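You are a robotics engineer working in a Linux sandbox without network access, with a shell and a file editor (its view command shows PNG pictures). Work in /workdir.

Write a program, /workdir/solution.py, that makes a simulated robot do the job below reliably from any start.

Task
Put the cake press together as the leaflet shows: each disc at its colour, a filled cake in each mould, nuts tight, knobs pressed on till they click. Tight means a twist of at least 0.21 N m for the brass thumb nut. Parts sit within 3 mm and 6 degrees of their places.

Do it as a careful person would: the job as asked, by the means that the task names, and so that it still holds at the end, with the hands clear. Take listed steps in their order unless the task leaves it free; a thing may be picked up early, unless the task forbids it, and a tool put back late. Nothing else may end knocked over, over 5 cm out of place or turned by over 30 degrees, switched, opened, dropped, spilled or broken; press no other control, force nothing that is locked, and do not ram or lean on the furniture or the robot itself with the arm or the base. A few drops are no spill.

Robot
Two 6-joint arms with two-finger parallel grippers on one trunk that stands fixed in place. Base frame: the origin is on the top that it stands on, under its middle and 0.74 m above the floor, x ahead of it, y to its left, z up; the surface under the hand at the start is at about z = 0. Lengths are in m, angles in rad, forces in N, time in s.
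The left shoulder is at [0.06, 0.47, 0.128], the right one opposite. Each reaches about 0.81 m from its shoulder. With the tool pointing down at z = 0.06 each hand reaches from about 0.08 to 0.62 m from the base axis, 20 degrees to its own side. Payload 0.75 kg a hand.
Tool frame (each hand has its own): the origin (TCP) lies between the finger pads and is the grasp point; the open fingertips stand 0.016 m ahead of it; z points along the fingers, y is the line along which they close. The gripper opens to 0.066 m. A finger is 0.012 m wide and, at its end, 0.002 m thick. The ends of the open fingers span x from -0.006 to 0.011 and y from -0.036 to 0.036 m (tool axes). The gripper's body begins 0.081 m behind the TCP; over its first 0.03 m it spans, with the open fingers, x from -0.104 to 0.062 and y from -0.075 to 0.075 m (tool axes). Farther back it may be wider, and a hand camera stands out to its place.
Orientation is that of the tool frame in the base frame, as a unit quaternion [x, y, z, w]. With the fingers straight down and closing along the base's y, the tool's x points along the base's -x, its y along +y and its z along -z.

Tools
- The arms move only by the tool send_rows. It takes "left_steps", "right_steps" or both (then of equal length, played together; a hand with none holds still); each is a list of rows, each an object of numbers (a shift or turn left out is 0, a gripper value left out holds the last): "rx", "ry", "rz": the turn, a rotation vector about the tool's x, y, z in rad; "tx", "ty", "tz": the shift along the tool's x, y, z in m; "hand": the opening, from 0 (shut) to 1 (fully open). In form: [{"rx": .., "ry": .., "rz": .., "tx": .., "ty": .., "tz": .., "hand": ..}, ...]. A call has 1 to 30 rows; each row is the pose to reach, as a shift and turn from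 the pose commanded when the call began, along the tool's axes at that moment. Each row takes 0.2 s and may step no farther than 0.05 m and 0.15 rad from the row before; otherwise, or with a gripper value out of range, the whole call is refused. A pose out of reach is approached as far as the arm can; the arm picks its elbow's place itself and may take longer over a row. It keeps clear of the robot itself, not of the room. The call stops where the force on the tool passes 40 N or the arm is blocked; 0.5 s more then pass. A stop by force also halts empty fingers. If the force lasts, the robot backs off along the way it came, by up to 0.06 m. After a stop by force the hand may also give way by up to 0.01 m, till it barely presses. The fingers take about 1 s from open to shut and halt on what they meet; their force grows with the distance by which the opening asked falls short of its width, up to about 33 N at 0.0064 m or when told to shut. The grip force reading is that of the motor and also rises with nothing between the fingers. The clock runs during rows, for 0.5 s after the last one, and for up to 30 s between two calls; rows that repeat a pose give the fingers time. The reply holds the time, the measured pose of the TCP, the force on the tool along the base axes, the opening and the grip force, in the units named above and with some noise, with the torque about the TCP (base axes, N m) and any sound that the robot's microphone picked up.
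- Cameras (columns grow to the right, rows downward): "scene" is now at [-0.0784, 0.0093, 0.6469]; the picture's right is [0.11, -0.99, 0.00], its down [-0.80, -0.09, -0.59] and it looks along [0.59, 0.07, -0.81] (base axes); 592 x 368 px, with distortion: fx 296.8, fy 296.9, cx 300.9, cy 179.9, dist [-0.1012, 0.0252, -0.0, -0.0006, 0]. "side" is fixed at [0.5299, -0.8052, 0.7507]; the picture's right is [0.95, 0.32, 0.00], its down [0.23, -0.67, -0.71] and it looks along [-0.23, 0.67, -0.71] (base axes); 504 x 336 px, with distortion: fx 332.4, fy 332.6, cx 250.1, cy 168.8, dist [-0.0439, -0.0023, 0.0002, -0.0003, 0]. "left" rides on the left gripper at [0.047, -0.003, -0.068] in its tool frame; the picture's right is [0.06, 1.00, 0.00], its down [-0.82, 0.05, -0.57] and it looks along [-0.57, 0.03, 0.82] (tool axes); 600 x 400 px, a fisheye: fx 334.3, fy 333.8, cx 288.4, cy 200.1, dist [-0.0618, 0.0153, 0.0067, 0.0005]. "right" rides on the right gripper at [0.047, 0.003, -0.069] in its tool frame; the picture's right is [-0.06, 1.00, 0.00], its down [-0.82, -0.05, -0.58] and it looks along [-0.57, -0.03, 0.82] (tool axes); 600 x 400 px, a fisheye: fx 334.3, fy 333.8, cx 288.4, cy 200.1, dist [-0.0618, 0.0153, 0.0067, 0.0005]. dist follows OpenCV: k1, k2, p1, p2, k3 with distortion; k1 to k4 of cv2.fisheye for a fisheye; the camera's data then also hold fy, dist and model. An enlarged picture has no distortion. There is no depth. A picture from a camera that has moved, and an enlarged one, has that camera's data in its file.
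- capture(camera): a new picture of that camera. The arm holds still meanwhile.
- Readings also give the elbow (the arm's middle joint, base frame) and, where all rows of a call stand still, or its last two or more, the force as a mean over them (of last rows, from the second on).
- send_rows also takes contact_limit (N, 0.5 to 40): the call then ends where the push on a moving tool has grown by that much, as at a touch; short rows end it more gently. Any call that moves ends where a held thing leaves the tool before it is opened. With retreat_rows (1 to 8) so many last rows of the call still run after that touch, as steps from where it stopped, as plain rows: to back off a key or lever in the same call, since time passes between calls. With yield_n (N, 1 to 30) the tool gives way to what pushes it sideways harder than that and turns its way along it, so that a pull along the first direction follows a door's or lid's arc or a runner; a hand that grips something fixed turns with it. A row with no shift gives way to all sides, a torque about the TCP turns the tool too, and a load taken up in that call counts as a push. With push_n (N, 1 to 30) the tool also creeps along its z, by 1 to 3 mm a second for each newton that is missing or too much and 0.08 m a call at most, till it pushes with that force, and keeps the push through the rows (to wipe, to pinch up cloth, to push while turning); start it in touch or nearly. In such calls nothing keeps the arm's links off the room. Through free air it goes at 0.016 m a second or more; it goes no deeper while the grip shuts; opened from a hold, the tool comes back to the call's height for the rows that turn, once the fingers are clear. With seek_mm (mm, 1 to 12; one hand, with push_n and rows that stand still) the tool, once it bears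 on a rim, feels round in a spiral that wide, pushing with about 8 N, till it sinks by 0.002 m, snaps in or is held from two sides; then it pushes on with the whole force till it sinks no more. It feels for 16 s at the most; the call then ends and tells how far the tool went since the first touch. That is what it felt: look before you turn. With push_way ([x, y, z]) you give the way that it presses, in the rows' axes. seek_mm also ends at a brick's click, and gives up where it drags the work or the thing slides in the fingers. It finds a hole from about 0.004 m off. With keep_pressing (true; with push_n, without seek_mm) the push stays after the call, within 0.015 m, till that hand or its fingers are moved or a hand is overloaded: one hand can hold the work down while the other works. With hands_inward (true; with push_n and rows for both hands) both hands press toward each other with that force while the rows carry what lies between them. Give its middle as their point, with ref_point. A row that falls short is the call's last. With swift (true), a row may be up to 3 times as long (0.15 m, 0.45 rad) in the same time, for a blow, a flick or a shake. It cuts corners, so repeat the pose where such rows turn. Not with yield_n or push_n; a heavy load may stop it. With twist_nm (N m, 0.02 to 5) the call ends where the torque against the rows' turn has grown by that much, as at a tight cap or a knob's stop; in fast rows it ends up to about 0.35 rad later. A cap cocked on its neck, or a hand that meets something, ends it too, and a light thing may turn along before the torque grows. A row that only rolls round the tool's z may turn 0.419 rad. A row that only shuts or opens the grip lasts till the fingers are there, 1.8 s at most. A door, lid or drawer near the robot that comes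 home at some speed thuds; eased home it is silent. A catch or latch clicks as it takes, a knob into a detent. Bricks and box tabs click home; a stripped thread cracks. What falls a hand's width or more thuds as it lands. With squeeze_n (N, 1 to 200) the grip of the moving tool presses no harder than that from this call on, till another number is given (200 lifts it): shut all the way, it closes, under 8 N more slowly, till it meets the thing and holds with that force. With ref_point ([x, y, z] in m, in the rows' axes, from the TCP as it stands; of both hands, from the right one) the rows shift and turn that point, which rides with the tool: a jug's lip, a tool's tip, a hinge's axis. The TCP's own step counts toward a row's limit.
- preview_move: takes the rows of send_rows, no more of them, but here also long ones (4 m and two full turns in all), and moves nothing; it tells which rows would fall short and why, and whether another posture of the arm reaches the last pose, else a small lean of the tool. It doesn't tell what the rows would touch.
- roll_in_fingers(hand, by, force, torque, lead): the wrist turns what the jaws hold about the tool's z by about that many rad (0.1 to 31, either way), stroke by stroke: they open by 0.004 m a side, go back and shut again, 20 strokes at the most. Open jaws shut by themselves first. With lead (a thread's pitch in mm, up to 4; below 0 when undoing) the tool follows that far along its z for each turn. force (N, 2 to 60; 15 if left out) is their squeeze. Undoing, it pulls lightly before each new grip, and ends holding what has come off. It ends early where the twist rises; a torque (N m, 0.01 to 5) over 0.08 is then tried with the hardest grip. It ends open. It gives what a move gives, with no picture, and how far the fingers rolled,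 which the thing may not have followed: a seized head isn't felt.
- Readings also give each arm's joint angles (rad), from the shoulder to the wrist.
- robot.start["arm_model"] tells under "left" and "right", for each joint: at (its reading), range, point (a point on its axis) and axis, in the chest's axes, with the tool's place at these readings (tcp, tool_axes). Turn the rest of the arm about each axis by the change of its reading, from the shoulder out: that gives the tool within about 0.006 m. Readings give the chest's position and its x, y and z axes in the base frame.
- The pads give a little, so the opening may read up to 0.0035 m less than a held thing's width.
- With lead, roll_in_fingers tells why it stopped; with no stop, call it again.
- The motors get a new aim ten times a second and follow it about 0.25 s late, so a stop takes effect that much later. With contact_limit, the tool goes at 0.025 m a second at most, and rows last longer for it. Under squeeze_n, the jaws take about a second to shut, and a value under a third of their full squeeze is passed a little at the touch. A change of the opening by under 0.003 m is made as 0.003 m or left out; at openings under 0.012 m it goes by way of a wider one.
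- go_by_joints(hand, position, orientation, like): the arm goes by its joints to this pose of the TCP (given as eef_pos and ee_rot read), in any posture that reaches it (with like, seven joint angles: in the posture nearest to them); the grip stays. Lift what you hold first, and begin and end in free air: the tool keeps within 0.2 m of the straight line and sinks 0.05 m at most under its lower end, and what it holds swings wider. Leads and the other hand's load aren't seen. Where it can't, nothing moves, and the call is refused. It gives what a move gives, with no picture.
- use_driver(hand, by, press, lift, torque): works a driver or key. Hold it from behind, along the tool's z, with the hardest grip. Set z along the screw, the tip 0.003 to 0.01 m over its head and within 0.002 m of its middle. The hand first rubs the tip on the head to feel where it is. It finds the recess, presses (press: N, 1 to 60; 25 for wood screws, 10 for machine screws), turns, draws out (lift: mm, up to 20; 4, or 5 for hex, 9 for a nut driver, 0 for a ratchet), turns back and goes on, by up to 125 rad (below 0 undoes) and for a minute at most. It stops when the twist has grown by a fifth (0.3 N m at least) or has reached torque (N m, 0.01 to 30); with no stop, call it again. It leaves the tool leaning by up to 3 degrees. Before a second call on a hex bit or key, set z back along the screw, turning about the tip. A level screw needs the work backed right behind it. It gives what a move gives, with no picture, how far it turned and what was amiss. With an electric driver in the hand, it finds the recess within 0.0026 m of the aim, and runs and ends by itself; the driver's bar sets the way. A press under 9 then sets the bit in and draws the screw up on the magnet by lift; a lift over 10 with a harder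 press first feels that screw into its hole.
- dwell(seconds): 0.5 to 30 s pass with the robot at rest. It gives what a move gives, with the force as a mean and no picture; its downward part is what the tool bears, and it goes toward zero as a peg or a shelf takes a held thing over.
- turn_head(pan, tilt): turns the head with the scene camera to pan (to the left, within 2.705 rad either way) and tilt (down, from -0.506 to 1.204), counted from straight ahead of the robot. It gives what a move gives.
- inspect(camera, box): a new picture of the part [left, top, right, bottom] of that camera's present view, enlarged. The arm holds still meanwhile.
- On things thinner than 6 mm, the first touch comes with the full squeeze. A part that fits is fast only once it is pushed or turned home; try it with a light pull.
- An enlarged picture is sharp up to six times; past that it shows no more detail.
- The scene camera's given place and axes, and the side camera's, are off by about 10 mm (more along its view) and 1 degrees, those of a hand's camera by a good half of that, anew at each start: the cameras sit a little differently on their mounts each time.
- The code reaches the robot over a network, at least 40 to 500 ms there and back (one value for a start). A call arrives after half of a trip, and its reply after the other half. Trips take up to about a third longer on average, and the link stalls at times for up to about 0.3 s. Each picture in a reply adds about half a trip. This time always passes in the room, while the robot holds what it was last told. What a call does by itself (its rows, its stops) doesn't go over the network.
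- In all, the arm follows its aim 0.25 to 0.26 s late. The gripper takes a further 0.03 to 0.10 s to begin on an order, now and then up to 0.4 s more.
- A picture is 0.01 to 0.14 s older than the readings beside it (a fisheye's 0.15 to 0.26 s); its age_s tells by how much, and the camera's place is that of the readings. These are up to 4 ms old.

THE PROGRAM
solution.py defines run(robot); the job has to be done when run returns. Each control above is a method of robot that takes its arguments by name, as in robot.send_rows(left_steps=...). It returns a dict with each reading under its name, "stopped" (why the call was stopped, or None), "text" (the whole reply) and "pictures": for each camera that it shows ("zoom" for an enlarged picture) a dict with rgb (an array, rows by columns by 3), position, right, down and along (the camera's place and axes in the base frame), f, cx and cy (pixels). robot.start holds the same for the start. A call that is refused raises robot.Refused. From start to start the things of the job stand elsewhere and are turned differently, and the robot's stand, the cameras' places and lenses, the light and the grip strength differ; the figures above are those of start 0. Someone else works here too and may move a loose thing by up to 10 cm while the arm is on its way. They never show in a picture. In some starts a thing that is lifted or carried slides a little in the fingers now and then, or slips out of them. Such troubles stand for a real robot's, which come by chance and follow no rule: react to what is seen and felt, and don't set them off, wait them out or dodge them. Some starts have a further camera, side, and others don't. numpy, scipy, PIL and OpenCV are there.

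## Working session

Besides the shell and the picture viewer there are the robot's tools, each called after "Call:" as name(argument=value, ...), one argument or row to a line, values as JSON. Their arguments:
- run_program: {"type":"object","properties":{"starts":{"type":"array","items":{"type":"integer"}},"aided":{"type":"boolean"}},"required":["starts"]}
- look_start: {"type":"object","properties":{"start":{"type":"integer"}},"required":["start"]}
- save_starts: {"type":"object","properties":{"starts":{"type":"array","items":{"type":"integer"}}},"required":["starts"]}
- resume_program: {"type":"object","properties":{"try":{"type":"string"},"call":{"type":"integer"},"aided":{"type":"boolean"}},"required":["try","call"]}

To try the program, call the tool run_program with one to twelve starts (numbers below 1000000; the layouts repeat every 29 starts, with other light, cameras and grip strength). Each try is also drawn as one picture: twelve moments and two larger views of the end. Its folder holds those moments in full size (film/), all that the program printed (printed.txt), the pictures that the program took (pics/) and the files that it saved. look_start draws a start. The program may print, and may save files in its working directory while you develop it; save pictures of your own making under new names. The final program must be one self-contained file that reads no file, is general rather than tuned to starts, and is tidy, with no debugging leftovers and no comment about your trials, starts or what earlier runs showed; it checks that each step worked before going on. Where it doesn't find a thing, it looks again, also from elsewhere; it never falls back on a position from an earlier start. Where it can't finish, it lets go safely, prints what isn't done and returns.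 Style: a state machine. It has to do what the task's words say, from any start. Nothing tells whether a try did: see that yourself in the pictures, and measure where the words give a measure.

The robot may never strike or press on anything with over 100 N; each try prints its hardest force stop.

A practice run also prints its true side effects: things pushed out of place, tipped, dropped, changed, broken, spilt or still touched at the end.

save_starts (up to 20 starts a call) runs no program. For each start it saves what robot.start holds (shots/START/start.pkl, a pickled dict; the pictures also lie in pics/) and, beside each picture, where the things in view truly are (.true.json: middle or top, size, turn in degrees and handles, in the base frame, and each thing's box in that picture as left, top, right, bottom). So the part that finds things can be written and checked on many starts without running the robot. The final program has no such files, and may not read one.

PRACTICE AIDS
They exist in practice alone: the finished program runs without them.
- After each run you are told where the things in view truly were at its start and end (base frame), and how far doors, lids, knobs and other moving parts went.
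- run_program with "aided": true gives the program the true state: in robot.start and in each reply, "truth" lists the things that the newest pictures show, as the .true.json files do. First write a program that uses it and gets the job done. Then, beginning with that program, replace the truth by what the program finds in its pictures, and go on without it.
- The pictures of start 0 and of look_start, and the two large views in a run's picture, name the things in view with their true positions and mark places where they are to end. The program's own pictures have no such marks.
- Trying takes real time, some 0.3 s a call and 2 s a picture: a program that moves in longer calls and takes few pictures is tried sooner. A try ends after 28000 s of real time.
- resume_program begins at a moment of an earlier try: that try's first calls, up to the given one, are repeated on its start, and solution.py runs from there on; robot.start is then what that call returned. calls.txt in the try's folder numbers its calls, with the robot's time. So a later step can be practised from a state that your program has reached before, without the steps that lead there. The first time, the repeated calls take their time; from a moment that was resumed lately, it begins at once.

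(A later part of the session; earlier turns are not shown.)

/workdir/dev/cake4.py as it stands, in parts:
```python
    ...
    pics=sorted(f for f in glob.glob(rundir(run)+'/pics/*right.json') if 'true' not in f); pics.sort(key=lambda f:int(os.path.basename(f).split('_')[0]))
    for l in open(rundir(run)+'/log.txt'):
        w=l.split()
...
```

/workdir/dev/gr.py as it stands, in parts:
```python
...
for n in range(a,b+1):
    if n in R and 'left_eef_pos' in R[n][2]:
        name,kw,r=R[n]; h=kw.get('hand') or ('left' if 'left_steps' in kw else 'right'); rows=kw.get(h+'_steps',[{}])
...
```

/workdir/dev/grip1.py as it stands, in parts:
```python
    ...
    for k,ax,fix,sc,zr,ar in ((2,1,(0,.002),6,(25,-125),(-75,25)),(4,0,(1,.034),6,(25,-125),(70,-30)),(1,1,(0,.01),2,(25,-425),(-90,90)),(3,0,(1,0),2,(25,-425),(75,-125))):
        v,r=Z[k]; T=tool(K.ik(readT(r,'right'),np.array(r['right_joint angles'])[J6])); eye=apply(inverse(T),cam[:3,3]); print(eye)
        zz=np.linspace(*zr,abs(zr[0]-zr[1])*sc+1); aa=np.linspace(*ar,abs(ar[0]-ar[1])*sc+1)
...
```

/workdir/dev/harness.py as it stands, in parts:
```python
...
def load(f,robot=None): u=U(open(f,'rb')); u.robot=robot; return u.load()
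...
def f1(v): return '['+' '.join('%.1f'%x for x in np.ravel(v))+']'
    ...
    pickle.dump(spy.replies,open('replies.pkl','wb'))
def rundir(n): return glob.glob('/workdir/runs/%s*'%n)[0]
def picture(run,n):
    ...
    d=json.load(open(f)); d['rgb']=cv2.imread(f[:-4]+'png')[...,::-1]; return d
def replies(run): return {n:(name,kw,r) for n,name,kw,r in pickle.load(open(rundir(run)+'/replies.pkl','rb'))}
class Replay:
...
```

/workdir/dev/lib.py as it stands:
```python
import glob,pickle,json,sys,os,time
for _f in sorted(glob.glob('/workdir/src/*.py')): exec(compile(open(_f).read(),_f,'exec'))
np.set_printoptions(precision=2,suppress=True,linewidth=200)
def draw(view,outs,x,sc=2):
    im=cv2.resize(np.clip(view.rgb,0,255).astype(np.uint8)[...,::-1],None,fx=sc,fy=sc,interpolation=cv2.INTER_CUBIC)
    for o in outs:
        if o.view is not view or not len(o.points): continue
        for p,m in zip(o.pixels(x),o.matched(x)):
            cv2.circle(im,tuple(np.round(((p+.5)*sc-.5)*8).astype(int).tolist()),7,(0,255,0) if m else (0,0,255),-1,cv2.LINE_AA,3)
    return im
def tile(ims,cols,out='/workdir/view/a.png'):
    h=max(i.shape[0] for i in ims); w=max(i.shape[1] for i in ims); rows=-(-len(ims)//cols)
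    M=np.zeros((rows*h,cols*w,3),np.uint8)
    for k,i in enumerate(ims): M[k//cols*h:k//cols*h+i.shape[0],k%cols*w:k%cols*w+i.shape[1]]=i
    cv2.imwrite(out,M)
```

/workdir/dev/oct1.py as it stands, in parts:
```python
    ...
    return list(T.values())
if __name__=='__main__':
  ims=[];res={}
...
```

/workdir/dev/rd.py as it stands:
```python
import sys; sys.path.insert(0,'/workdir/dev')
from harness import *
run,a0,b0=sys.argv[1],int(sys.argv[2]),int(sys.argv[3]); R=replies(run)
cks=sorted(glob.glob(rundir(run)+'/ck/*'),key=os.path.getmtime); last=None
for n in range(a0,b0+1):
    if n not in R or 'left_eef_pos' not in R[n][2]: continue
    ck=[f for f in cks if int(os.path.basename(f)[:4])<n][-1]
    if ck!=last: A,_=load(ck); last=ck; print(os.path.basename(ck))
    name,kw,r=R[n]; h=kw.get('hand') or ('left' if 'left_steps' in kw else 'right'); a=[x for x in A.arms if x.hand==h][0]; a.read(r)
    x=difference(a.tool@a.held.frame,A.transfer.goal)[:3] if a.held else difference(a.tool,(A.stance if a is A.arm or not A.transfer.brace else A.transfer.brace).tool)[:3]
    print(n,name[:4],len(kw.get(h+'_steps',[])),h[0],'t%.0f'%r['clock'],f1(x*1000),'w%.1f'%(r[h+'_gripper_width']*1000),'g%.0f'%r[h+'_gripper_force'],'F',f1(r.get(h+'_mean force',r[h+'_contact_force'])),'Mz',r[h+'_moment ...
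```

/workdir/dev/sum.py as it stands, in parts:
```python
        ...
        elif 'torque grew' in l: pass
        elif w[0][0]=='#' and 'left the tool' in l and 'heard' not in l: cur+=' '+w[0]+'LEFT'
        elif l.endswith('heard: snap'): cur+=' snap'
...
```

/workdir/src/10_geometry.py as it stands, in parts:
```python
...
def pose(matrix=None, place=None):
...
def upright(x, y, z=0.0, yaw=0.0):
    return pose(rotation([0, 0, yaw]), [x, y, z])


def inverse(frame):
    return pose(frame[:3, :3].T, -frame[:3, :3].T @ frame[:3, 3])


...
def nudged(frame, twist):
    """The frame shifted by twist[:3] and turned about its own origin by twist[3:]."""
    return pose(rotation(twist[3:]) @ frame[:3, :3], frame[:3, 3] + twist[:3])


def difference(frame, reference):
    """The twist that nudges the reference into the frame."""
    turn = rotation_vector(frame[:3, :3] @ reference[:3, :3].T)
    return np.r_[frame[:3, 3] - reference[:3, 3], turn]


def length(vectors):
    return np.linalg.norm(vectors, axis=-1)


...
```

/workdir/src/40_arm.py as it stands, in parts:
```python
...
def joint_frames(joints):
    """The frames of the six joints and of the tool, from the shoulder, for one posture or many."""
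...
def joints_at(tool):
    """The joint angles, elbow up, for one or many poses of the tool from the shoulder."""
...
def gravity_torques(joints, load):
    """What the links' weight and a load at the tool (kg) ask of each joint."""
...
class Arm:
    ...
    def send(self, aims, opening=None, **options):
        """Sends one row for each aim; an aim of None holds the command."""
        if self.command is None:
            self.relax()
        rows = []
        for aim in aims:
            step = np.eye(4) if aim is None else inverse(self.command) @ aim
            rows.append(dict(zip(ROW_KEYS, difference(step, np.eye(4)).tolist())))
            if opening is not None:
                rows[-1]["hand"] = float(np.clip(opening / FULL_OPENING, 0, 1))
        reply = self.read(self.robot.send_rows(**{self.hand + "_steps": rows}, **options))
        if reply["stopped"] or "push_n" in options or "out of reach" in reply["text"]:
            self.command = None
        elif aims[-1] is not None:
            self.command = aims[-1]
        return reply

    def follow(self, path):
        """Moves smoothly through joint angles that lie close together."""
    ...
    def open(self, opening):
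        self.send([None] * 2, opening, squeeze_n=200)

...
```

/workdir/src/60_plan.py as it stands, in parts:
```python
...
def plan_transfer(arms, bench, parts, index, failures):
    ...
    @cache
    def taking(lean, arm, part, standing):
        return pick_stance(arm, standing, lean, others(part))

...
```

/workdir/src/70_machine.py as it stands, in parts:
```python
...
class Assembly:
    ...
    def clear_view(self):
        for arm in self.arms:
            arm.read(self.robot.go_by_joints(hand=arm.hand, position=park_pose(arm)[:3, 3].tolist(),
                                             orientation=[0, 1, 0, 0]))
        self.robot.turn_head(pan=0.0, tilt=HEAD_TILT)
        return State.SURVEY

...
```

```bash
cd /workdir/dev && cat > cg.py <<'E'
from harness import *
for d in sorted(glob.glob('/workdir/runs/%s*'%sys.argv[1])):
    if not os.path.exists(d+'/replies.pkl'): continue
    R=replies(os.path.basename(d)); seq=[]; out=[]
    for n in sorted(R):
        name,kw,r=R[n]
        if 'right_gripper_width' not in r: continue
        w=r['right_gripper_width']*1e3; rows=kw.get('right_steps',[{}]); h=rows[-1].get('hand')
        if h is not None:
            if seq: out.append(seq)
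            seq=[n] if (kw.get('squeeze_n',200)<8 or abs(h*66-42)<.1) else []
        if seq: seq.append((w,r['right_gripper_force'],'left the' in (r['stopped'] or '')))
    print(d[-11:],' | '.join('%.1f>%.1f g%.1f(%.1f) %s'%(s[1][0],s[-1][0],np.mean([x[1] for x in s[1:]]),np.min([x[1] for x in s[1:]]),''.join('L' if x[2] else '.' for x in s[1:])) for s in out))
E
python cg.py 022; python cg.py 030
```

```text
/022_start0 41.8>41.8 g3.2(2.8) ........ | 39.4>40.8 g4.7(1.9) ........ | 41.3>42.1 g3.5(1.9) ............
/022_start1 40.6>41.0 g4.3(2.6) ............ | 40.7>41.4 g4.5(3.1) ......... | 41.4>41.4 g3.7(3.2) ............ | 40.6>41.3 g4.3(3.5) ...............
/022_start3 42.4>42.4 g3.1(2.7) .............. | 41.4>40.9 g3.7(1.4) ............ | 40.5>40.7 g4.0(3.1) ....... | 41.4>41.8 g3.3(2.6) ............ | 40.5>41.2 g3.9(1.6) ..............
/022_start4 40.4>40.8 g4.4(3.4) ........ | 44.0>44.0 g1.7(1.0) ........... | 40.0>40.8 g5.3(4.2) ............ | 40.8>42.4 g3.4(2.6) ...................
030_start11 42.1>41.4 g0.8(0.0) .L.... | 42.1>41.4 g0.8(0.0) .L.... | 42.5>41.4 g2.3(0.1) L... | 42.5>41.8 g0.8(0.0) .L.
030_start12 43.2>42.0 g0.1(0.1) LL | 42.0>41.6 g1.1(0.0) L...... | 43.0>41.6 g0.5(0.1) LL.. | 42.2>42.2 g1.5(0.8) L............ | 42.0>42.2 g1.7(1.3) L............ | 41.4>41.6 g1.9(1.5) L........
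030_start14 42.0>42.0 g2.1(1.5) L......................... | 42.6>42.2 g1.7(1.2) ................ | 42.2>42.2 g1.2(0.9) L........ | 42.2>41.6 g1.7(1.0) .L.......
030_start16 42.0>42.0 g2.3(1.9) L......... | 42.3>42.0 g0.6(0.0) .L. | 42.6>42.0 g1.0(0.0) ...L. | 42.3>42.3 g0.8(0.4) ...... | 41.7>41.7 g2.1(1.9) L......
030_start18 42.5>42.3 g1.5(1.2) L............ | 40.5>40.3 g3.8(3.3) L...... | 40.3>40.3 g3.6(3.4) L......
/030_start2 42.5>42.5 g1.4(1.1) ........ | 42.5>42.5 g1.3(0.8) ........ | 42.1>42.1 g2.3(1.8) L.........
030_start21 42.5>42.5 g1.4(1.1) ........ | 42.5>42.5 g1.3(0.8) ........ | 42.1>42.1 g2.3(1.8) L.........
030_start28 41.4>42.2 g0.7(0.0) L... | 41.2>41.2 g1.9(1.5) L........ | 42.1>41.8 g0.6(0.0) L... | 42.1>42.2 g0.5(0.0) L. | 42.5>42.2 g1.3(0.6) L. | 43.1>42.2 g0.9(0.0) LL | 43.1>40.1 g2.6(0.4) L. | 40.3>42.2 g1.7(0.0) L...
/030_start5 41.3>41.3 g2.0(1.2) L........ | 40.2>41.9 g0.5(0.1) L... | 41.4>41.4 g3.0(2.6) L........... | 42.6>42.6 g0.2(0.0) L. | 42.2>41.6 g0.8(0.0) .L. | 42.4>41.8 g0.9(0.0) .L. | 42.2>41.8 g0.8(0.0) .L. | 42.2>41.8 g0.7(0.0) .L. | 41.0>40.8 g3.6(3.2) L...........
/030_start6 37.5>43.1 g0.5(0.0) L... | 40.2>42.3 g3.1(1.7) L............. | 42.2>42.5 g0.2(0.1) L. | 40.5>40.5 g3.2(2.6) L.......... | 42.3>41.8 g1.0(0.1) L... | 41.1>41.0 g2.5(2.0) L...........
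/030_start7 43.1>42.2 g0.0(0.0) L. | 41.2>41.2 g2.4(1.9) L................ | 42.5>42.5 g1.5(0.9) L........... | 42.2>41.8 g0.6(0.0) L... | 41.8>41.8 g0.4(0.0) L... | 42.2>41.8 g0.1(0.1) L. | 41.5>41.2 g1.9(1.2) L....... | 42.2>42.5 g1.1(0.5) L. | 40.6>42.5 g1.6(1.3) L......
/030_start8 42.1>41.9 g2.1(1.6) .L......... | 42.1>41.6 g1.8(1.3) .L........ | 41.9>41.9 g2.2(1.8) L......
```

```bash
cd /workdir/dev && grep -B3 -A1 "does not get" ../runs/030_*/log.txt | grep -v "^--" | sed 's/..\/runs\/030_//; s/\/log.txt//' | grep -v "find_\|!!" | cut -c1-220
```

```text
start11-  ALIGN #134 t=277 cpu=0.3 w=50.0 part-goal [-1.2 1.2 0.7]
start11-  ALIGN #224 t=432 cpu=0.3 w=56.9 part-goal [-0.1 -0.7 21.2]
start12-  ALIGN #219 t=445 cpu=0.2 w=56.8 part-goal [0.1 0.4 11.3]
start12-  ALIGN #229 t=459 cpu=0.2 w=56.8 part-goal [-1.0 1.0 13.4]
start14-  ALIGN #245 t=508 cpu=0.2 w=42.0 part-goal [-1.3 -0.8 33.6]
start14-  ALIGN #255 t=523 cpu=0.2 w=42.0 part-goal [-0.5 -0.9 31.9]
start14-  ALIGN #426 t=848 cpu=0.2 w=10.8 part-goal [0.8 2.1 9.3]
start16-    ov185 regrip_nut nut m=0.57 [0.1 0.8 -0.7 -0.0 0.0 -0.0]
start16-    ov186 regrip_nut nut m=0.64 [0.0 0.5 -1.5 -0.0 0.0 -0.0]
start16-    ov187 regrip_nut nut m=0.59 [-0.0 0.6 -1.0 -0.0 -0.0 -0.0]
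start16-  SCREW #555 t=1074 cpu=0.3 
start16-  ALIGN #795 t=1544 cpu=0.2 w=30.5 part-goal [0.5 -0.2 15.3]
start16-  LOWER #804 t=1551 cpu=0.0 w=30.5 part-goal [-0.1 -1.3 9.9]
start16-  ALIGN #812 t=1574 cpu=0.2 w=30.5 part-goal [-0.9 0.1 16.8]
start16-  LOWER #824 t=1581 cpu=0.0 w=30.5 part-goal [-0.7 -0.9 10.3]
start2-  ALIGN #240 t=443 cpu=0.2 w=40.7 part-goal [0.1 1.3 42.6]
start2-    ov108 cake_in cake m=0.62 [2.7 1.1 0.0 -0.0 0.0 -0.0]
start2-  VERIFY #385 t=648 cpu=0.1 part-goal [1.6 1.6 0.0] tilt 0.0 TRUE [-3.3 0.9 0.0] tilt 0
start2-  CENTRE_CAKE #386 t=666 cpu=0.1 
start6-  CARRY #510 t=887 cpu=0.2 w=31.8 part-goal [-2.1 -0.2 78.5]
start6-  ALIGN #513 t=895 cpu=0.1 w=31.8 part-goal [-0.7 0.3 67.6]
start6-  ALIGN #877 t=1634 cpu=0.2 w=30.9 part-goal [0.2 0.4 15.9]
start6-  LOWER #887 t=1640 cpu=0.0 w=30.9 part-goal [0.5 1.3 6.0]
start6-  ALIGN #895 t=1650 cpu=0.2 w=30.9 part-goal [0.4 0.0 15.7]
start6-  LOWER #900 t=1657 cpu=0.0 w=30.9 part-goal [0.9 1.5 6.1]
start7-  ALIGN #211 t=397 cpu=0.2 w=57.0 part-goal [0.5 1.8 13.2]
start7-  ALIGN #280 t=501 cpu=0.2 w=41.2 part-goal [2.2 -1.3 33.2]
start7-  ALIGN #542 t=890 cpu=0.3 w=10.9 part-goal [1.9 1.3 9.1]
start7-  VERIFY #871 t=1505 cpu=0.1 part-goal [0.7 -0.7 2.2] tilt 0.0 TRUE [1.6 -1.0 3.5] tilt 0
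start7-  BRACE_ROD #872 t=1531 cpu=0.3 
start7-  PRESS #883 t=1541 cpu=0.1 
start7-  CARRY #1012 t=1769 cpu=0.2 w=31.0 part-goal [0.3 0.1 31.8]
start7-  ALIGN #1015 t=1778 cpu=0.1 w=31.0 part-goal [-0.4 -0.1 26.6]
start7-  CARRY #1022 t=1783 cpu=0.1 w=31.0 part-goal [-0.3 0.5 27.7]
start7-  ALIGN #1025 t=1792 cpu=0.1 w=31.0 part-goal [-0.6 1.1 28.1]
start7-  CARRY #1055 t=1842 cpu=0.2 w=30.7 part-goal [1.7 -0.2 35.3]
start7-  ALIGN #1058 t=1851 cpu=0.2 w=30.4 part-goal [0.5 1.7 27.8]
start7-  CARRY #1065 t=1856 cpu=0.1 w=30.4 part-goal [0.2 -0.6 28.9]
start7-  ALIGN #1068 t=1865 cpu=0.2 w=30.4 part-goal [-0.2 1.8 28.3]
start8-  CARRY #107 t=225 cpu=0.2 w=50.1 part-goal [0.2 -0.4 20.3]
start8-  ALIGN #110 t=233 cpu=0.1 w=50.1 part-goal [-0.1 1.2 5.8]
start8-  ALIGN #747 t=1342 cpu=0.2 w=30.6 part-goal [0.4 -1.2 15.4]
start8-  LOWER #759 t=1349 cpu=0.0 w=30.6 part-goal [-0.0 -0.4 7.5]
start8-  ALIGN #767 t=1370 cpu=0.2 w=30.6 part-goal [0.3 -0.2 13.6]
start8-  LOWER #779 t=1376 cpu=0.0 w=30.6 part-goal [0.8 -1.0 7.4]
start8-  CARRY #861 t=1524 cpu=0.3 w=30.6 part-goal [-1.2 0.7 19.8]
start8-  ALIGN #865 t=1533 cpu=0.1 w=30.6 part-goal [-0.8 0.6 23.3]
start8-  CARRY #872 t=1537 cpu=0.1 w=30.6 part-goal [-1.4 1.4 23.1]
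start8-  ALIGN #875 t=1545 cpu=0.1 w=30.6 part-goal [-0.8 -1.1 21.1]
```

```bash
cd /workdir/dev && python rd.py 030_start11 131 150; python rd.py 030_start11 222 236;  python rd.py 030_start12 217 244
```

```text
0130_CARRY.pkl
132 go_b 0 l t250 [-49.3 326.4 -1.7] w50.4 g28 F [0.9 -1.4 -1.2] Mz -0.02 roll -0.04
133 send 23 l t256 [-2.6 153.3 150.7] w50.4 g27 F [3.9 -4.6 0.9] Mz -0.01 roll -0.11
134 send 22 l t261 [-0.6 0.2 20.0] w50.4 g28 F [-5.5 16.9 -4.7] Mz 0.01 roll -0.22
0134_ALIGN.pkl
136 send 6 l t263 [-0.4 -2.5 18.4] w50.4 g28 F [-7.4 23.1 -4.8] Mz 0.0 roll -0.22
137 send 4 l t265 [-0.4 -2.2 15.5] w50.4 g28 F [-6.7 20.4 -4.4] Mz -0.01 roll -0.22
138 send 4 l t266 [-1.7 -2.3 12.1] w50.4 g28 F [6.1 -20.0 2.0] Mz 0.01 roll -0.22
139 send 4 l t268 [-1.4 -1.5 11.2] w50.4 g28 F [-1.4 1.4 -1.5] Mz 0.03 roll -0.22
140 send 4 l t269 [-1.2 -2.9 12.4] w50.4 g28 F [0.0 -1.8 -1.8] Mz 0.02 roll -0.22
142 send 6 l t271 [-0.3 -2.9 13.3] w50.4 g28 F [-5.2 14.9 -4.6] Mz 0.01 roll -0.22
143 send 5 l t273 [-0.7 -1.3 7.1] w50.4 g28 F [3.7 -12.5 -1.5] Mz -0.02 roll -0.22
144 send 4 l t274 [-0.6 -3.1 13.4] w50.4 g28 F [4.8 -18.4 2.0] Mz 0.04 roll -0.22
145 send 4 l t276 [-1.1 -2.6 12.3] w50.4 g28 F [-4.5 13.5 -5.1] Mz 0.01 roll -0.22
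146 send 4 l t277 [-1.4 -0.6 3.8] w50.0 g27 F [1.3 -2.6 -4.1] Mz 0.01 roll -0.22
0146_RECOVER.pkl
147 go_b 0 l t278 [-0.9 1.1 3.3] w50.0 g28 F [-5.2 18.7 -4.4] Mz 0.04 roll -0.22
0147_CARRY.pkl
149 go_b 0 l t279 [-1.1 1.4 3.6] w50.0 g27 F [-5.0 18.3 -4.8] Mz 0.0 roll -0.22
150 send 11 l t282 [-1.5 -0.6 23.4] w50.0 g27 F [-2.8 7.0 0.5] Mz 0.02 roll -0.03
0218_CARRY.pkl
222 send 21 l t407 [148.6 160.2 84.9] w56.9 g28 F [-6.5 6.4 -6.4] Mz -0.04 roll 1.19
223 send 21 l t412 [71.1 74.7 85.6] w56.9 g28 F [-3.4 7.9 -5.4] Mz -0.07 roll 2.06
224 send 19 l t416 [-0.6 0.2 26.7] w56.9 g28 F [2.8 -9.2 0.8] Mz -0.01 roll 2.75
0224_ALIGN.pkl
226 send 6 l t419 [-0.9 0.1 13.4] w56.9 g28 F [8.0 -24.5 1.9] Mz -0.07 roll 2.75
227 send 5 l t420 [-2.0 -0.4 14.5] w56.9 g28 F [3.7 -15.8 0.6] Mz -0.01 roll 2.75
228 send 4 l t422 [-2.8 -0.0 14.9] w56.9 g28 F [3.8 -15.1 1.0] Mz 0.03 roll 2.75
229 send 6 l t424 [-1.6 -0.7 16.4] w56.9 g28 F [7.0 -21.0 3.8] Mz 0.0 roll 2.75
231 send 4 l t425 [-1.5 -1.5 21.6] w56.9 g27 F [-7.2 21.9 -6.1] Mz 0.0 roll 2.75
232 send 6 l t427 [-0.9 -1.4 16.6] w56.9 g28 F [-3.2 8.6 -4.1] Mz 0.0 roll 2.75
233 send 4 l t429 [-1.3 -1.2 19.4] w56.9 g28 F [-4.8 15.9 -5.0] Mz 0.0 roll 2.75
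234 send 5 l t430 [-1.3 -1.4 16.9] w56.9 g28 F [2.8 -9.7 0.7] Mz -0.01 roll 2.75
235 send 4 l t432 [-1.1 -1.4 21.5] w56.9 g28 F [-3.7 10.1 -2.9] Mz -0.01 roll 2.75
0235_RECOVER.pkl
236 go_b 0 l t433 [0.0 -1.0 25.3] w56.9 g28 F [-6.7 21.6 -6.5] Mz -0.01 roll 2.75
0215_CARRY.pkl
217 go_b 0 l t425 [121.0 504.5 -0.8] w56.8 g25 F [2.1 -0.2 -0.7] Mz 0.02 roll 0.07
218 send 22 l t431 [167.7 239.4 128.9] w56.8 g25 F [4.9 -3.3 2.0] Mz 0.02 roll 0.02
219 send 21 l t436 [0.9 0.7 26.5] w56.8 g25 F [-4.7 12.9 -6.2] Mz -0.05 roll -0.02
0219_ALIGN.pkl
221 send 6 l t438 [0.1 -0.9 20.7] w56.8 g24 F [-4.5 11.9 -3.2] Mz -0.01 roll -0.03
222 send 5 l t440 [-0.2 0.0 14.8] w56.8 g25 F [1.8 -5.0 -1.4] Mz 0.01 roll -0.03
223 send 5 l t442 [-0.0 0.2 14.9] w56.8 g25 F [0.5 -2.7 -2.2] Mz -0.02 roll -0.03
224 send 4 l t443 [0.2 -1.1 16.4] w56.8 g25 F [3.2 -8.2 -0.7] Mz 0.02 roll -0.03
225 send 4 l t445 [0.1 0.2 11.4] w56.8 g24 F [7.4 -22.7 1.0] Mz 0.0 roll -0.03
0225_RECOVER.pkl
226 go_b 0 l t446 [0.0 1.1 10.2] w56.8 g25 F [-3.4 9.0 -4.6] Mz 0.01 roll -0.03
0226_CARRY.pkl
228 go_b 0 l t447 [0.1 1.0 10.5] w56.8 g24 F [3.8 -12.9 0.8] Mz 0.01 roll -0.03
229 send 12 l t450 [0.3 -0.2 22.2] w56.8 g24 F [6.6 -19.6 1.0] Mz -0.01 roll -0.02
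0229_ALIGN.pkl
231 send 6 l t453 [-0.1 1.7 11.4] w56.8 g25 F [9.2 -26.1 1.9] Mz -0.02 roll -0.02
232 send 4 l t454 [-0.8 0.5 19.1] w56.8 g25 F [-4.9 14.6 -5.3] Mz 0.05 roll -0.02
233 send 5 l t456 [0.2 0.1 21.4] w56.8 g25 F [-0.1 0.8 -0.3] Mz -0.02 roll -0.02
234 send 4 l t458 [-0.4 2.0 12.9] w56.8 g25 F [2.8 -6.3 -2.4] Mz -0.02 roll -0.02
235 send 4 l t459 [-1.1 1.4 13.5] w56.8 g25 F [-0.9 2.8 -5.1] Mz 0.01 roll -0.02
0235_RECOVER.pkl
236 go_b 0 l t460 [-1.0 1.1 11.2] w56.8 g25 F [7.8 -23.2 3.9] Mz 0.03 roll -0.02
0236_CARRY.pkl
238 go_b 0 l t462 [-122.5 -503.5 25.1] w56.8 g25 F [7.0 -22.2 2.7] Mz 0.04 roll -0.02
239 send 21 l t467 [42.4 -272.7 143.1] w56.8 g25 F [7.8 -7.6 2.8] Mz 0.02 roll 0.02
240 send 22 l t472 [-0.6 -0.3 24.8] w56.8 g25 F [5.6 0.2 0.2] Mz 0.05 roll 0.06
0240_ALIGN.pkl
242 send 8 l t475 [-0.3 0.3 2.7] w56.8 g25 F [1.4 0.4 -1.4] Mz 0.02 roll 0.07
0242_LOWER.pkl
243 send 5 l t477 [-0.6 0.0 -0.4] w56.8 g25 F [1.6 -0.4 3.3] Mz 0.01 roll 0.07
0243_RELEASE.pkl
244 send 2 l t478 [0.2 0.3 -0.5] w66.0 g0 F [3.6 -0.1 0.5] Mz 0.03 roll 0.07
```

```bash
cd /workdir/dev && cat > mv.py <<'E'
"""dataset of follow() moves: joint readings before/after, push and relax commands"""
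from harness import *
def moves(run):
    R=replies(run); cks=sorted(glob.glob(rundir(run)+'/ck/*'),key=os.path.getmtime)
    st={}; 
    for f in cks: st[int(os.path.basename(f)[:4])]=f
    cmd={}; q={}; out=[]; state=None; ld={'left':0,'right':0}; t={}
    for n in sorted(R):
        if n-1 in st:
            state=os.path.basename(st[n-1])[5:-4]
            if state in('CARRY','RELEASE','SCREW','SURVEY'):
                A,_=load(st[n-1]); ld={a.hand:a.load for a in A.arms}
        name,kw,r=R[n]
        if 'left_eef_pos' not in r: continue
        for h in SHOULDERS:
            sh=upright(*np.array(SHOULDERS[h])*MM,0.128)
            now=joints_at(inverse(sh)@pose(Rotation.from_quat(r[h+'_ee_rot']).as_matrix(),r[h+'_eef_pos']))
            if name=='go_by_joints' and kw['hand']==h: cmd[h]=inverse(sh)@pose(Rotation.from_quat(kw['orientation']).as_matrix(),kw['position'])
            elif h+'_steps' in kw:
                aims=[cmd[h]@nudged(np.eye(4),np.array([row[k] for k in ROW_KEYS])) for row in kw[h+'_steps']]
                if kw.get('swift') and len(aims)>2 and not r['stopped'] and 'out of reach' not in r['text'] and np.allclose(aims[-2],aims[-3]):
                    rest=joints_at(aims[-1]); G=gravity_torques(now,ld[h])
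                    out.append(dict(run=run,n=n,h=h,state=state,q0=q[h],q1=now,c0=joints_at(cmd[h]),push=joints_at(aims[-2]),rest=rest,G=G,goal=rest+DROOP+SOFTNESS*G,rows=len(aims),jr=np.array(r[h+'_joint angles']),load=ld[h]))
                cmd[h]=aims[-1]
            q[h]=now
    return out
if __name__=='__main__':
    M=[m for d in sorted(glob.glob('/workdir/runs/%s*'%sys.argv[1])) for m in moves(os.path.basename(d)+'/')]
    pickle.dump(M,open('mv.pkl','wb')); print(len(M))
E
sed -i "s#def rundir(n): return glob.glob('/workdir/runs/%s\*'%n)\[0\]#def rundir(n): return sorted(glob.glob('/workdir/runs/%s*'%n.rstrip('/')))[0]#" harness.py; grep -n "def rundir" harness.py
time python mv.py 030
cat > mv2.py <<'E'
from harness import *
M=pickle.load(open('mv.pkl','rb'))
for m in M:
    if m['run'].startswith(sys.argv[1]+'/') and int(sys.argv[2])<=m['n']<=int(sys.argv[3]):
        w=length(joint_frames(m['q1'])[4,:3,3]); s=slice(0,5)
        print(m['n'],'r%.0f'%(w*1e3),'want',f1((m['goal']-m['q0'])[s]*1e3),'got',f1((m['q1']-m['q0'])[s]*1e3),'err',f1((m['q1']-m['goal'])[s]*1e3))
E
python mv2.py 030_start11 133 146; python mv2.py 030_start12 219 235
```

```text
81:def rundir(n): return sorted(glob.glob('/workdir/runs/%s*'%n.rstrip('/')))[0]
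4083
133 r503 want [-87.9 345.0 -1017.6 11.0 677.5] got [-85.9 346.9 -1017.1 9.1 679.0] err [2.0 1.9 0.4 -1.9 1.5]
134 r591 want [-98.4 690.9 -745.2 18.8 55.7] got [-99.3 686.5 -740.7 19.2 53.8] err [-0.9 -4.4 4.5 0.5 -1.9]
136 r589 want [-2.3 -3.8 31.5 3.4 -37.8] got [-2.3 -12.0 29.9 3.7 -36.7] err [0.0 -8.2 -1.6 0.3 1.1]
137 r589 want [-0.9 6.7 4.6 2.5 -3.8] got [-0.9 2.9 3.6 3.2 -3.9] err [0.0 -3.8 -1.0 0.7 -0.1]
138 r589 want [1.0 5.1 -1.7 -4.1 2.4] got [-0.3 7.9 -4.8 -5.4 2.9] err [-1.3 2.8 -3.1 -1.3 0.5]
139 r589 want [1.8 -2.5 2.4 -0.3 0.1] got [0.8 0.0 2.6 -0.1 0.2] err [-1.0 2.5 0.2 0.3 0.2]
140 r591 want [1.0 1.6 -8.4 -0.2 6.8] got [0.1 12.2 -27.7 -1.3 17.0] err [-0.9 10.6 -19.3 -1.1 10.2]
142 r590 want [0.9 -18.3 35.8 3.4 -25.4] got [0.8 -12.0 21.3 1.9 -17.9] err [-0.1 6.4 -14.5 -1.5 7.5]
143 r588 want [0.5 -7.1 15.8 0.0 -8.8] got [0.0 -0.9 21.5 0.2 -15.0] err [-0.5 6.2 5.7 0.1 -6.3]
144 r589 want [0.7 -4.8 -8.6 -0.7 8.9] got [0.5 -6.7 -6.9 -3.0 2.4] err [-0.2 -1.9 1.8 -2.2 -6.6]
145 r589 want [0.3 2.0 -2.0 1.9 6.7] got [-0.7 4.2 -5.0 0.4 6.3] err [-1.0 2.2 -3.0 -1.5 -0.4]
146 r587 want [1.6 -3.8 5.9 -0.3 -2.3] got [0.3 1.9 23.5 0.3 -16.8] err [-1.3 5.6 17.6 0.6 -14.5]
219 r590 want [-537.6 511.3 -538.1 -0.5 24.7] got [-535.1 509.7 -537.0 -1.4 24.5] err [2.5 -1.6 1.1 -0.9 -0.2]
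221 r590 want [-3.7 24.1 -14.5 4.4 3.4] got [-4.6 11.9 -3.0 5.0 -5.3] err [-0.9 -12.2 11.5 0.5 -8.7]
222 r590 want [1.5 13.2 -13.2 -2.3 10.1] got [1.8 13.2 -5.5 -3.9 4.2] err [0.3 0.1 7.8 -1.6 -5.8]
223 r591 want [0.3 2.9 -13.5 -0.0 10.5] got [0.2 4.7 -9.4 0.4 7.5] err [-0.1 1.8 4.1 0.4 -3.1]
224 r591 want [0.4 -3.5 -0.8 -1.4 0.4] got [-1.2 -1.6 -1.9 2.0 -2.6] err [-1.6 1.9 -1.0 3.3 -3.0]
225 r590 want [0.5 -5.1 7.1 0.0 -2.0] got [1.0 -1.9 20.2 -0.8 -13.9] err [0.6 3.2 13.1 -0.8 -11.9]
229 r593 want [-1.2 -6.5 -39.1 0.6 35.0] got [-1.4 0.9 -40.9 2.0 34.0] err [-0.2 7.4 -1.8 1.4 -1.0]
231 r589 want [0.0 -11.0 38.2 -0.0 -27.2] got [0.8 -7.3 50.2 -0.8 -38.5] err [0.8 3.7 12.0 -0.8 -11.3]
232 r590 want [0.1 -4.9 -9.8 -1.7 9.6] got [-0.0 -6.3 -13.6 -4.1 11.9] err [-0.1 -1.4 -3.8 -2.4 2.4]
233 r590 want [1.0 -2.6 11.4 -0.0 -8.7] got [1.1 -2.4 -3.4 0.7 1.3] err [0.2 0.2 -14.8 0.7 10.1]
234 r590 want [-1.2 3.5 7.8 2.3 -4.3] got [-1.5 11.0 7.8 3.8 -3.6] err [-0.2 7.5 -0.0 1.5 0.7]
235 r589 want [0.6 -7.0 -1.1 -2.6 0.2] got [-0.7 -4.6 6.4 -2.0 -5.8] err [-1.3 2.4 7.5 0.6 -6.1]
real	0m6.609s
user	0m6.201s
sys	0m0.312s
```

```bash
cd /workdir/dev && cat > mv3.py <<'E'
from harness import *
M=pickle.load(open('mv.pkl','rb'))
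print(M[0]['h'],M[0]['jr'],M[0]['q1']); l=[m for m in M if m['h']=='left'][0]; print(l['jr'],l['q1'])
np.set_printoptions(precision=4)
for h in SHOULDERS:
    X=np.array([m['jr'][[0,1,3,4,5,6]] for m in M if m['h']==h]); Y=np.array([m['q1'] for m in M if m['h']==h])
    print(h,np.array([np.polyfit(X[:,j],Y[:,j],1) for j in range(6)]).T)
R=replies('030_start11'); print(R[140][2]['text'])
for k,v in R[140][2].items():
    if k.startswith('left'): print(k,v)
E
python mv3.py
```

```text
right [ 0.46 -0.37  0.    1.84 -0.    1.67 -1.2 ] [ 0.46 -0.37  1.84 -0.    1.67 -1.2 ]
[ 0.47 -0.37  0.    1.84 -0.    1.67 -1.18] [-0.47 -0.37  1.84  0.    1.67  1.18]
left [[-1.      0.9999  0.9999 -1.0006  1.0002 -1.0001]
 [-0.     -0.0001  0.0005  0.     -0.001  -0.0008]]
right [[ 1.      1.      0.9997  1.0004  1.0001  1.0001]
 [-0.     -0.0002  0.0009  0.     -0.0008  0.0008]]
clock: 269.1
left_eef_pos: [0.2456, -0.1227, 0.0523]
left_ee_rot: [0.492, 0.864, -0.081, 0.07]
left_contact_force: [0.0, -1.8, -1.8]
left_moment: [-0.25, -0.17, 0.02]
left_gripper_width: 0.0504
left_gripper_force: 27.6
left_joint angles: [1.26, 0.948, 0.0, 0.648, 0.026, 1.333, 0.22]
left_elbow: [0.1451, 0.2051, 0.255]
right_eef_pos: [0.2829, -0.4983, 0.2891]
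right_ee_rot: [0.015, 0.999, 0.025, 0.016]
right_contact_force: [-0.7, 0.3, 1.0]
right_moment: [-0.02, -0.02, 0.03]
right_gripper_width: 0.0655
right_gripper_force: 0.1
right_joint angles: [-0.175, -0.438, 0.0, 1.796, 0.056, 1.759, -0.133]
right_elbow: [-0.012, -0.457, 0.425]
left joints allow a turn about the tool's z of: [3.142, -2.793]
chest position: [0.0003, -0.0, 0.1281]
chest axes: [[1.0, 0.0, 0.0], [0.0, 1.0, 0.0], [0.0, 0.0, 1.0]]
head pan, tilt: [0.0, 1.091]
left_eef_pos [0.2456, -0.1227, 0.0523]
left_ee_rot [0.492, 0.864, -0.081, 0.07]
left_contact_force [0.0, -1.8, -1.8]
left_moment [-0.25, -0.17, 0.02]
left_gripper_width 0.0504
left_gripper_force 27.6
left_joint angles [1.26, 0.948, 0.0, 0.648, 0.026, 1.333, 0.22]
left_elbow [0.1451, 0.2051, 0.255]
left joints allow a turn about the tool's z of [3.142, -2.793]
```

```bash
cd /workdir/dev && cat > mv3.py <<'E'
from harness import *
M=pickle.load(open('mv.pkl','rb'))
for m in M: m['j']=m['jr'][[0,1,3,4,5,6]]*(np.array([-1,1,1,-1,1,-1]) if m['h']=='left' else 1); m['r']=length(joint_frames(m['q1'])[4,:3,3])
for lo,hi in((0,.45),(.45,.52),(.52,.56),(.56,.575),(.575,.585),(.585,.592),(.592,.61)):
    S=[m for m in M if lo<m['r']<=hi and m['state'] in('ALIGN','GRASP','APPROACH') and m['rows']<9]
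    print(lo,len(S),'ik-read',f1(np.std([m['q1']-m['j'] for m in S],0)*1e3),'read-goal',f1(np.std([m['j']-m['goal'] for m in S],0)*1e3),'xyz',f1(np.std([difference(joint_frames(m['q1'])[6],joint_frames(m['goal'])[6])[:3] for m in S],0)*1e3))
for m in M:
    if m['run'].startswith('030_start11/') and 134<=m['n']<=146 or m['run'].startswith('030_start12/') and 219<=m['n']<=235:
        s=[1,2,4]
        if m['n'] not in(134,219): print(m['n'],'want',f1((m['goal']-p)[s]*1e3),'push',f1((m['push']-m['rest'])[s]*1e3),'got',f1((m['j']-p)[s]*1e3),'err',f1((m['j']-m['goal'])[s]*1e3),'ik-read',f1((m['q1']-m['j'])[s]*1e3))
        p=m['j']
E
python mv3.py
```

```text
0 712 ik-read [0.9 0.9 1.0 1.5 1.2 2.1] read-goal [1.7 2.5 2.5 2.2 2.6 3.5] xyz [0.6 0.6 0.7]
0.45 343 ik-read [0.7 0.9 1.1 1.0 1.3 1.4] read-goal [1.1 2.5 3.0 1.5 2.7 2.0] xyz [0.5 0.6 1.0]
0.52 239 ik-read [0.6 1.0 1.6 1.0 1.3 1.2] read-goal [1.0 2.5 3.7 1.3 3.2 1.9] xyz [0.5 0.6 1.1]
0.56 195 ik-read [0.7 1.1 1.7 1.0 1.6 1.3] read-goal [1.0 2.9 5.0 1.5 4.0 1.7] xyz [0.6 0.6 1.6]
0.575 95 ik-read [0.6 1.2 2.2 1.2 1.9 1.3] read-goal [0.9 2.6 5.4 1.5 4.1 1.7] xyz [0.5 0.6 1.7]
0.585 173 ik-read [0.7 1.5 2.8 1.1 2.2 1.4] read-goal [1.1 5.6 8.1 1.7 5.7 1.9] xyz [0.6 0.7 3.8]
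0.592 144 ik-read [0.7 1.9 3.8 1.1 2.7 1.2] read-goal [1.1 5.7 9.9 1.4 6.6 2.0] xyz [0.6 0.6 4.1]
136 want [-4.0 30.1 -38.0] push [-23.6 7.0 -3.0] got [-11.0 26.0 -35.0] err [-7.0 -4.1 3.0] ik-read [-1.2 2.5 -1.8]
137 want [5.5 7.1 -5.6] push [23.6 7.0 -3.0] got [4.0 2.0 -2.0] err [-1.5 -5.1 3.6] ik-read [-2.3 4.2 -3.7]
138 want [2.9 2.5 -1.3] push [23.6 -7.0 3.0] got [7.0 -5.0 2.0] err [4.1 -7.5 3.3] ik-read [-1.3 4.4 -2.8]
139 want [-3.8 6.8 -2.8] push [-23.6 7.0 0.0] got [0.0 5.0 2.0] err [3.8 -1.8 4.8] ik-read [-1.3 2.0 -4.6]
140 want [0.3 -6.4 2.2] push [23.6 -7.0 3.0] got [7.0 -17.0 8.0] err [6.7 -10.6 5.8] ik-read [3.9 -8.7 4.3]
142 want [-14.5 27.1 -21.1] push [-23.6 7.0 -3.0] got [-9.0 13.0 -14.0] err [5.5 -14.1 7.1] ik-read [0.9 -0.4 0.5]
143 want [-6.2 15.5 -8.3] push [-23.6 7.0 -3.0] got [2.0 20.0 -13.0] err [8.2 4.5 -4.7] ik-read [-2.0 1.1 -1.6]
144 want [-6.8 -7.5 7.3] push [-23.6 -7.0 3.0] got [-6.0 -11.0 6.0] err [0.8 -3.5 -1.3] ik-read [-2.6 5.3 -5.2]
145 want [-0.6 3.3 1.4] push [23.6 -7.0 3.0] got [0.0 0.0 0.0] err [0.6 -3.3 -1.4] ik-read [1.6 0.3 1.1]
146 want [-2.2 6.3 -1.2] push [-23.6 7.0 -3.0] got [2.0 26.0 -17.0] err [4.2 19.7 -15.8] ik-read [1.5 -2.2 1.3]
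221 want [21.8 -10.9 0.2] push [23.6 -7.0 3.0] got [11.0 -2.0 -7.0] err [-10.8 8.9 -7.2] ik-read [-1.3 2.6 -1.5]
222 want [11.8 -10.7 8.6] push [23.6 -7.0 3.0] got [17.0 -12.0 9.0] err [5.2 -1.3 0.4] ik-read [-5.1 9.1 -6.3]
223 want [-2.2 -4.4 4.3] push [23.6 -7.0 3.0] got [4.0 -7.0 5.0] err [6.2 -2.6 0.7] ik-read [-4.4 6.7 -3.8]
224 want [-7.8 5.9 -3.4] push [-23.6 -7.0 -0.0] got [-5.0 3.0 -5.0] err [2.8 -2.9 -1.6] ik-read [-1.0 1.8 -1.3]
225 want [-6.0 8.9 -3.4] push [-23.6 7.0 -3.0] got [0.0 18.0 -12.0] err [6.0 9.1 -8.6] ik-read [-2.9 4.0 -3.3]
229 want [-7.9 -35.2 33.3] push [-23.5 7.0 -3.0] got [0.0 -37.0 31.0] err [7.9 -1.8 -2.3] ik-read [-0.5 -0.1 1.2]
231 want [-11.5 38.2 -25.9] push [-23.5 7.0 -3.0] got [-7.0 49.0 -36.0] err [4.5 10.8 -10.1] ik-read [-0.8 1.2 -1.2]
232 want [-5.7 -8.7 8.3] push [-23.5 -7.0 3.0] got [-9.0 -9.0 8.0] err [-3.3 -0.3 -0.3] ik-read [1.9 -3.5 2.7]
233 want [-0.7 8.0 -6.1] push [-23.5 7.0 -3.0] got [0.0 -7.0 6.0] err [0.7 -15.0 12.1] ik-read [-0.5 0.2 -2.0]
234 want [3.0 8.0 -6.3] push [23.5 7.0 -3.0] got [10.0 7.0 -6.0] err [7.0 -1.0 0.3] ik-read [0.6 0.9 0.4]
235 want [-6.4 -0.1 0.6] push [-23.5 -7.0 0.0] got [-5.0 9.0 -7.0] err [1.4 9.1 -7.6] ik-read [1.0 -1.6 1.6]
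```

```bash
cd /workdir/dev && cat > mv4.py <<'E'
from harness import *
M=pickle.load(open('mv.pkl','rb'))
for m in M: m['j']=m['jr'][[0,1,3,4,5,6]]*(np.array([-1,1,1,-1,1,-1]) if m['h']=='left' else 1); m['r']=length(joint_frames(m['q1'])[4,:3,3])
D={(m['run'],m['n']):m for m in M}
S=[m for m in M if .58<m['r'] and m['state'] in('ALIGN','GRASP','APPROACH') and m['rows']<9]
for j in(1,2,4,0,3):
    X=np.array([np.r_[(m['push']-m['rest'])[[1,2,4,0,3]],np.clip((m['rest']-m['c0'])[[1,2,4]],-.03,.03),1e-3] for m in S]); y=np.array([(m['j']-m['goal'])[j] for m in S])
    c=np.linalg.lstsq(X,y,rcond=None)[0]; print(j,len(S),c,'%.1f -> %.1f'%(y.std()*1e3,(y-X@c).std()*1e3))
P=[(D[m['run'],m['n']-1],m) for m in S if (m['run'],m['n']-1) in D]
print('autocorr',[round(np.corrcoef([(a['j']-a['goal'])[j] for a,b in P],[(b['j']-b['goal'])[j] for a,b in P])[0,1],2) for j in range(6)],len(P))
# standing calls at long reach
d=[];g=[]
for run in sorted({m['run'] for m in M}):
    R=replies(run); last=None
    for n in sorted(R):
        name,kw,r=R[n]
        if 'left_eef_pos' not in r: continue
        for h in SHOULDERS:
            j=np.array(r[h+'_joint angles'])
            if last and j[3]<.72 and not last['stopped']:
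                if h+'_steps' in kw and all(abs(x[k])<1e-9 for x in kw[h+'_steps'] for k in ROW_KEYS): d.append(j-last[h+'_joint angles'])
                if name=='go_by_joints' and kw['hand']==h: g.append(j-last[h+'_joint angles'])
        last=r
print('standing',len(d),np.median(np.abs(d),0)*1e3,'relax',len(g),np.median(np.abs(g),0)*1e3)
E
python mv4.py
```

```text
1 361 [-0.03 -0.31 -0.84  0.11  0.8   0.06 -0.06 -0.04 -0.53] 5.4 -> 5.1
2 361 [-0.08  0.13  0.25 -0.17 -0.3   0.03  0.15  0.05  0.48] 8.7 -> 8.3
4 361 [ 0.07 -0.11 -0.26  0.04  0.46 -0.01 -0.13 -0.08 -0.57] 5.9 -> 5.5
0 361 [-0.   -0.02 -0.03 -0.15  0.03  0.01  0.02  0.01 -0.09] 1.0 -> 1.0
3 361 [ 0.01  0.08  0.15 -0.03 -0.09 -0.03 -0.06 -0.06 -0.  ] 1.6 -> 1.5
autocorr [np.float64(0.48), np.float64(0.53), np.float64(-0.08), np.float64(0.33), np.float64(-0.04), np.float64(0.07)] 257
standing 92 [0. 0. 0. 2. 0. 2. 0.] relax 102 [0. 0. 0. 2. 0. 2. 0.]
```

```bash
cd /workdir/dev
for s in 18 6 7 8 16 5 14; do echo "== $s"; python sum.py 030_start$s/ 0 150 | awk '/knob 0/{f=1} f' | cut -c1-330; done 2>&1 | head -120
```

```text
== 18
Traceback (most recent call last):
  File "/workdir/dev/sum.py", line 4, in <module>
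    for l in open(d+'/log.txt'):
             ~~~~^^^^^^^^^^^^^^
NotADirectoryError: [Errno 20] Not a directory: '/workdir/runs/030_start18/calls.txt/log.txt'
== 6
Traceback (most recent call last):
  File "/workdir/dev/sum.py", line 4, in <module>
    for l in open(d+'/log.txt'):
             ~~~~^^^^^^^^^^^^^^
NotADirectoryError: [Errno 20] Not a directory: '/workdir/runs/030_start6/calls.txt/log.txt'
== 7
Traceback (most recent call last):
  File "/workdir/dev/sum.py", line 4, in <module>
    for l in open(d+'/log.txt'):
             ~~~~^^^^^^^^^^^^^^
NotADirectoryError: [Errno 20] Not a directory: '/workdir/runs/030_start7/calls.txt/log.txt'
== 8
Traceback (most recent call last):
  File "/workdir/dev/sum.py", line 4, in <module>
    for l in open(d+'/log.txt'):
             ~~~~^^^^^^^^^^^^^^
NotADirectoryError: [Errno 20] Not a directory: '/workdir/runs/030_start8/calls.txt/log.txt'
== 16
Traceback (most recent call last):
  File "/workdir/dev/sum.py", line 4, in <module>
    for l in open(d+'/log.txt'):
             ~~~~^^^^^^^^^^^^^^
NotADirectoryError: [Errno 20] Not a directory: '/workdir/runs/030_start16/calls.txt/log.txt'
== 5
Traceback (most recent call last):
  File "/workdir/dev/sum.py", line 4, in <module>
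    for l in open(d+'/log.txt'):
             ~~~~^^^^^^^^^^^^^^
NotADirectoryError: [Errno 20] Not a directory: '/workdir/runs/030_start5/calls.txt/log.txt'
== 14
Traceback (most recent call last):
  File "/workdir/dev/sum.py", line 4, in <module>
    for l in open(d+'/log.txt'):
             ~~~~^^^^^^^^^^^^^^
NotADirectoryError: [Errno 20] Not a directory: '/workdir/runs/030_start14/calls.txt/log.txt'
```

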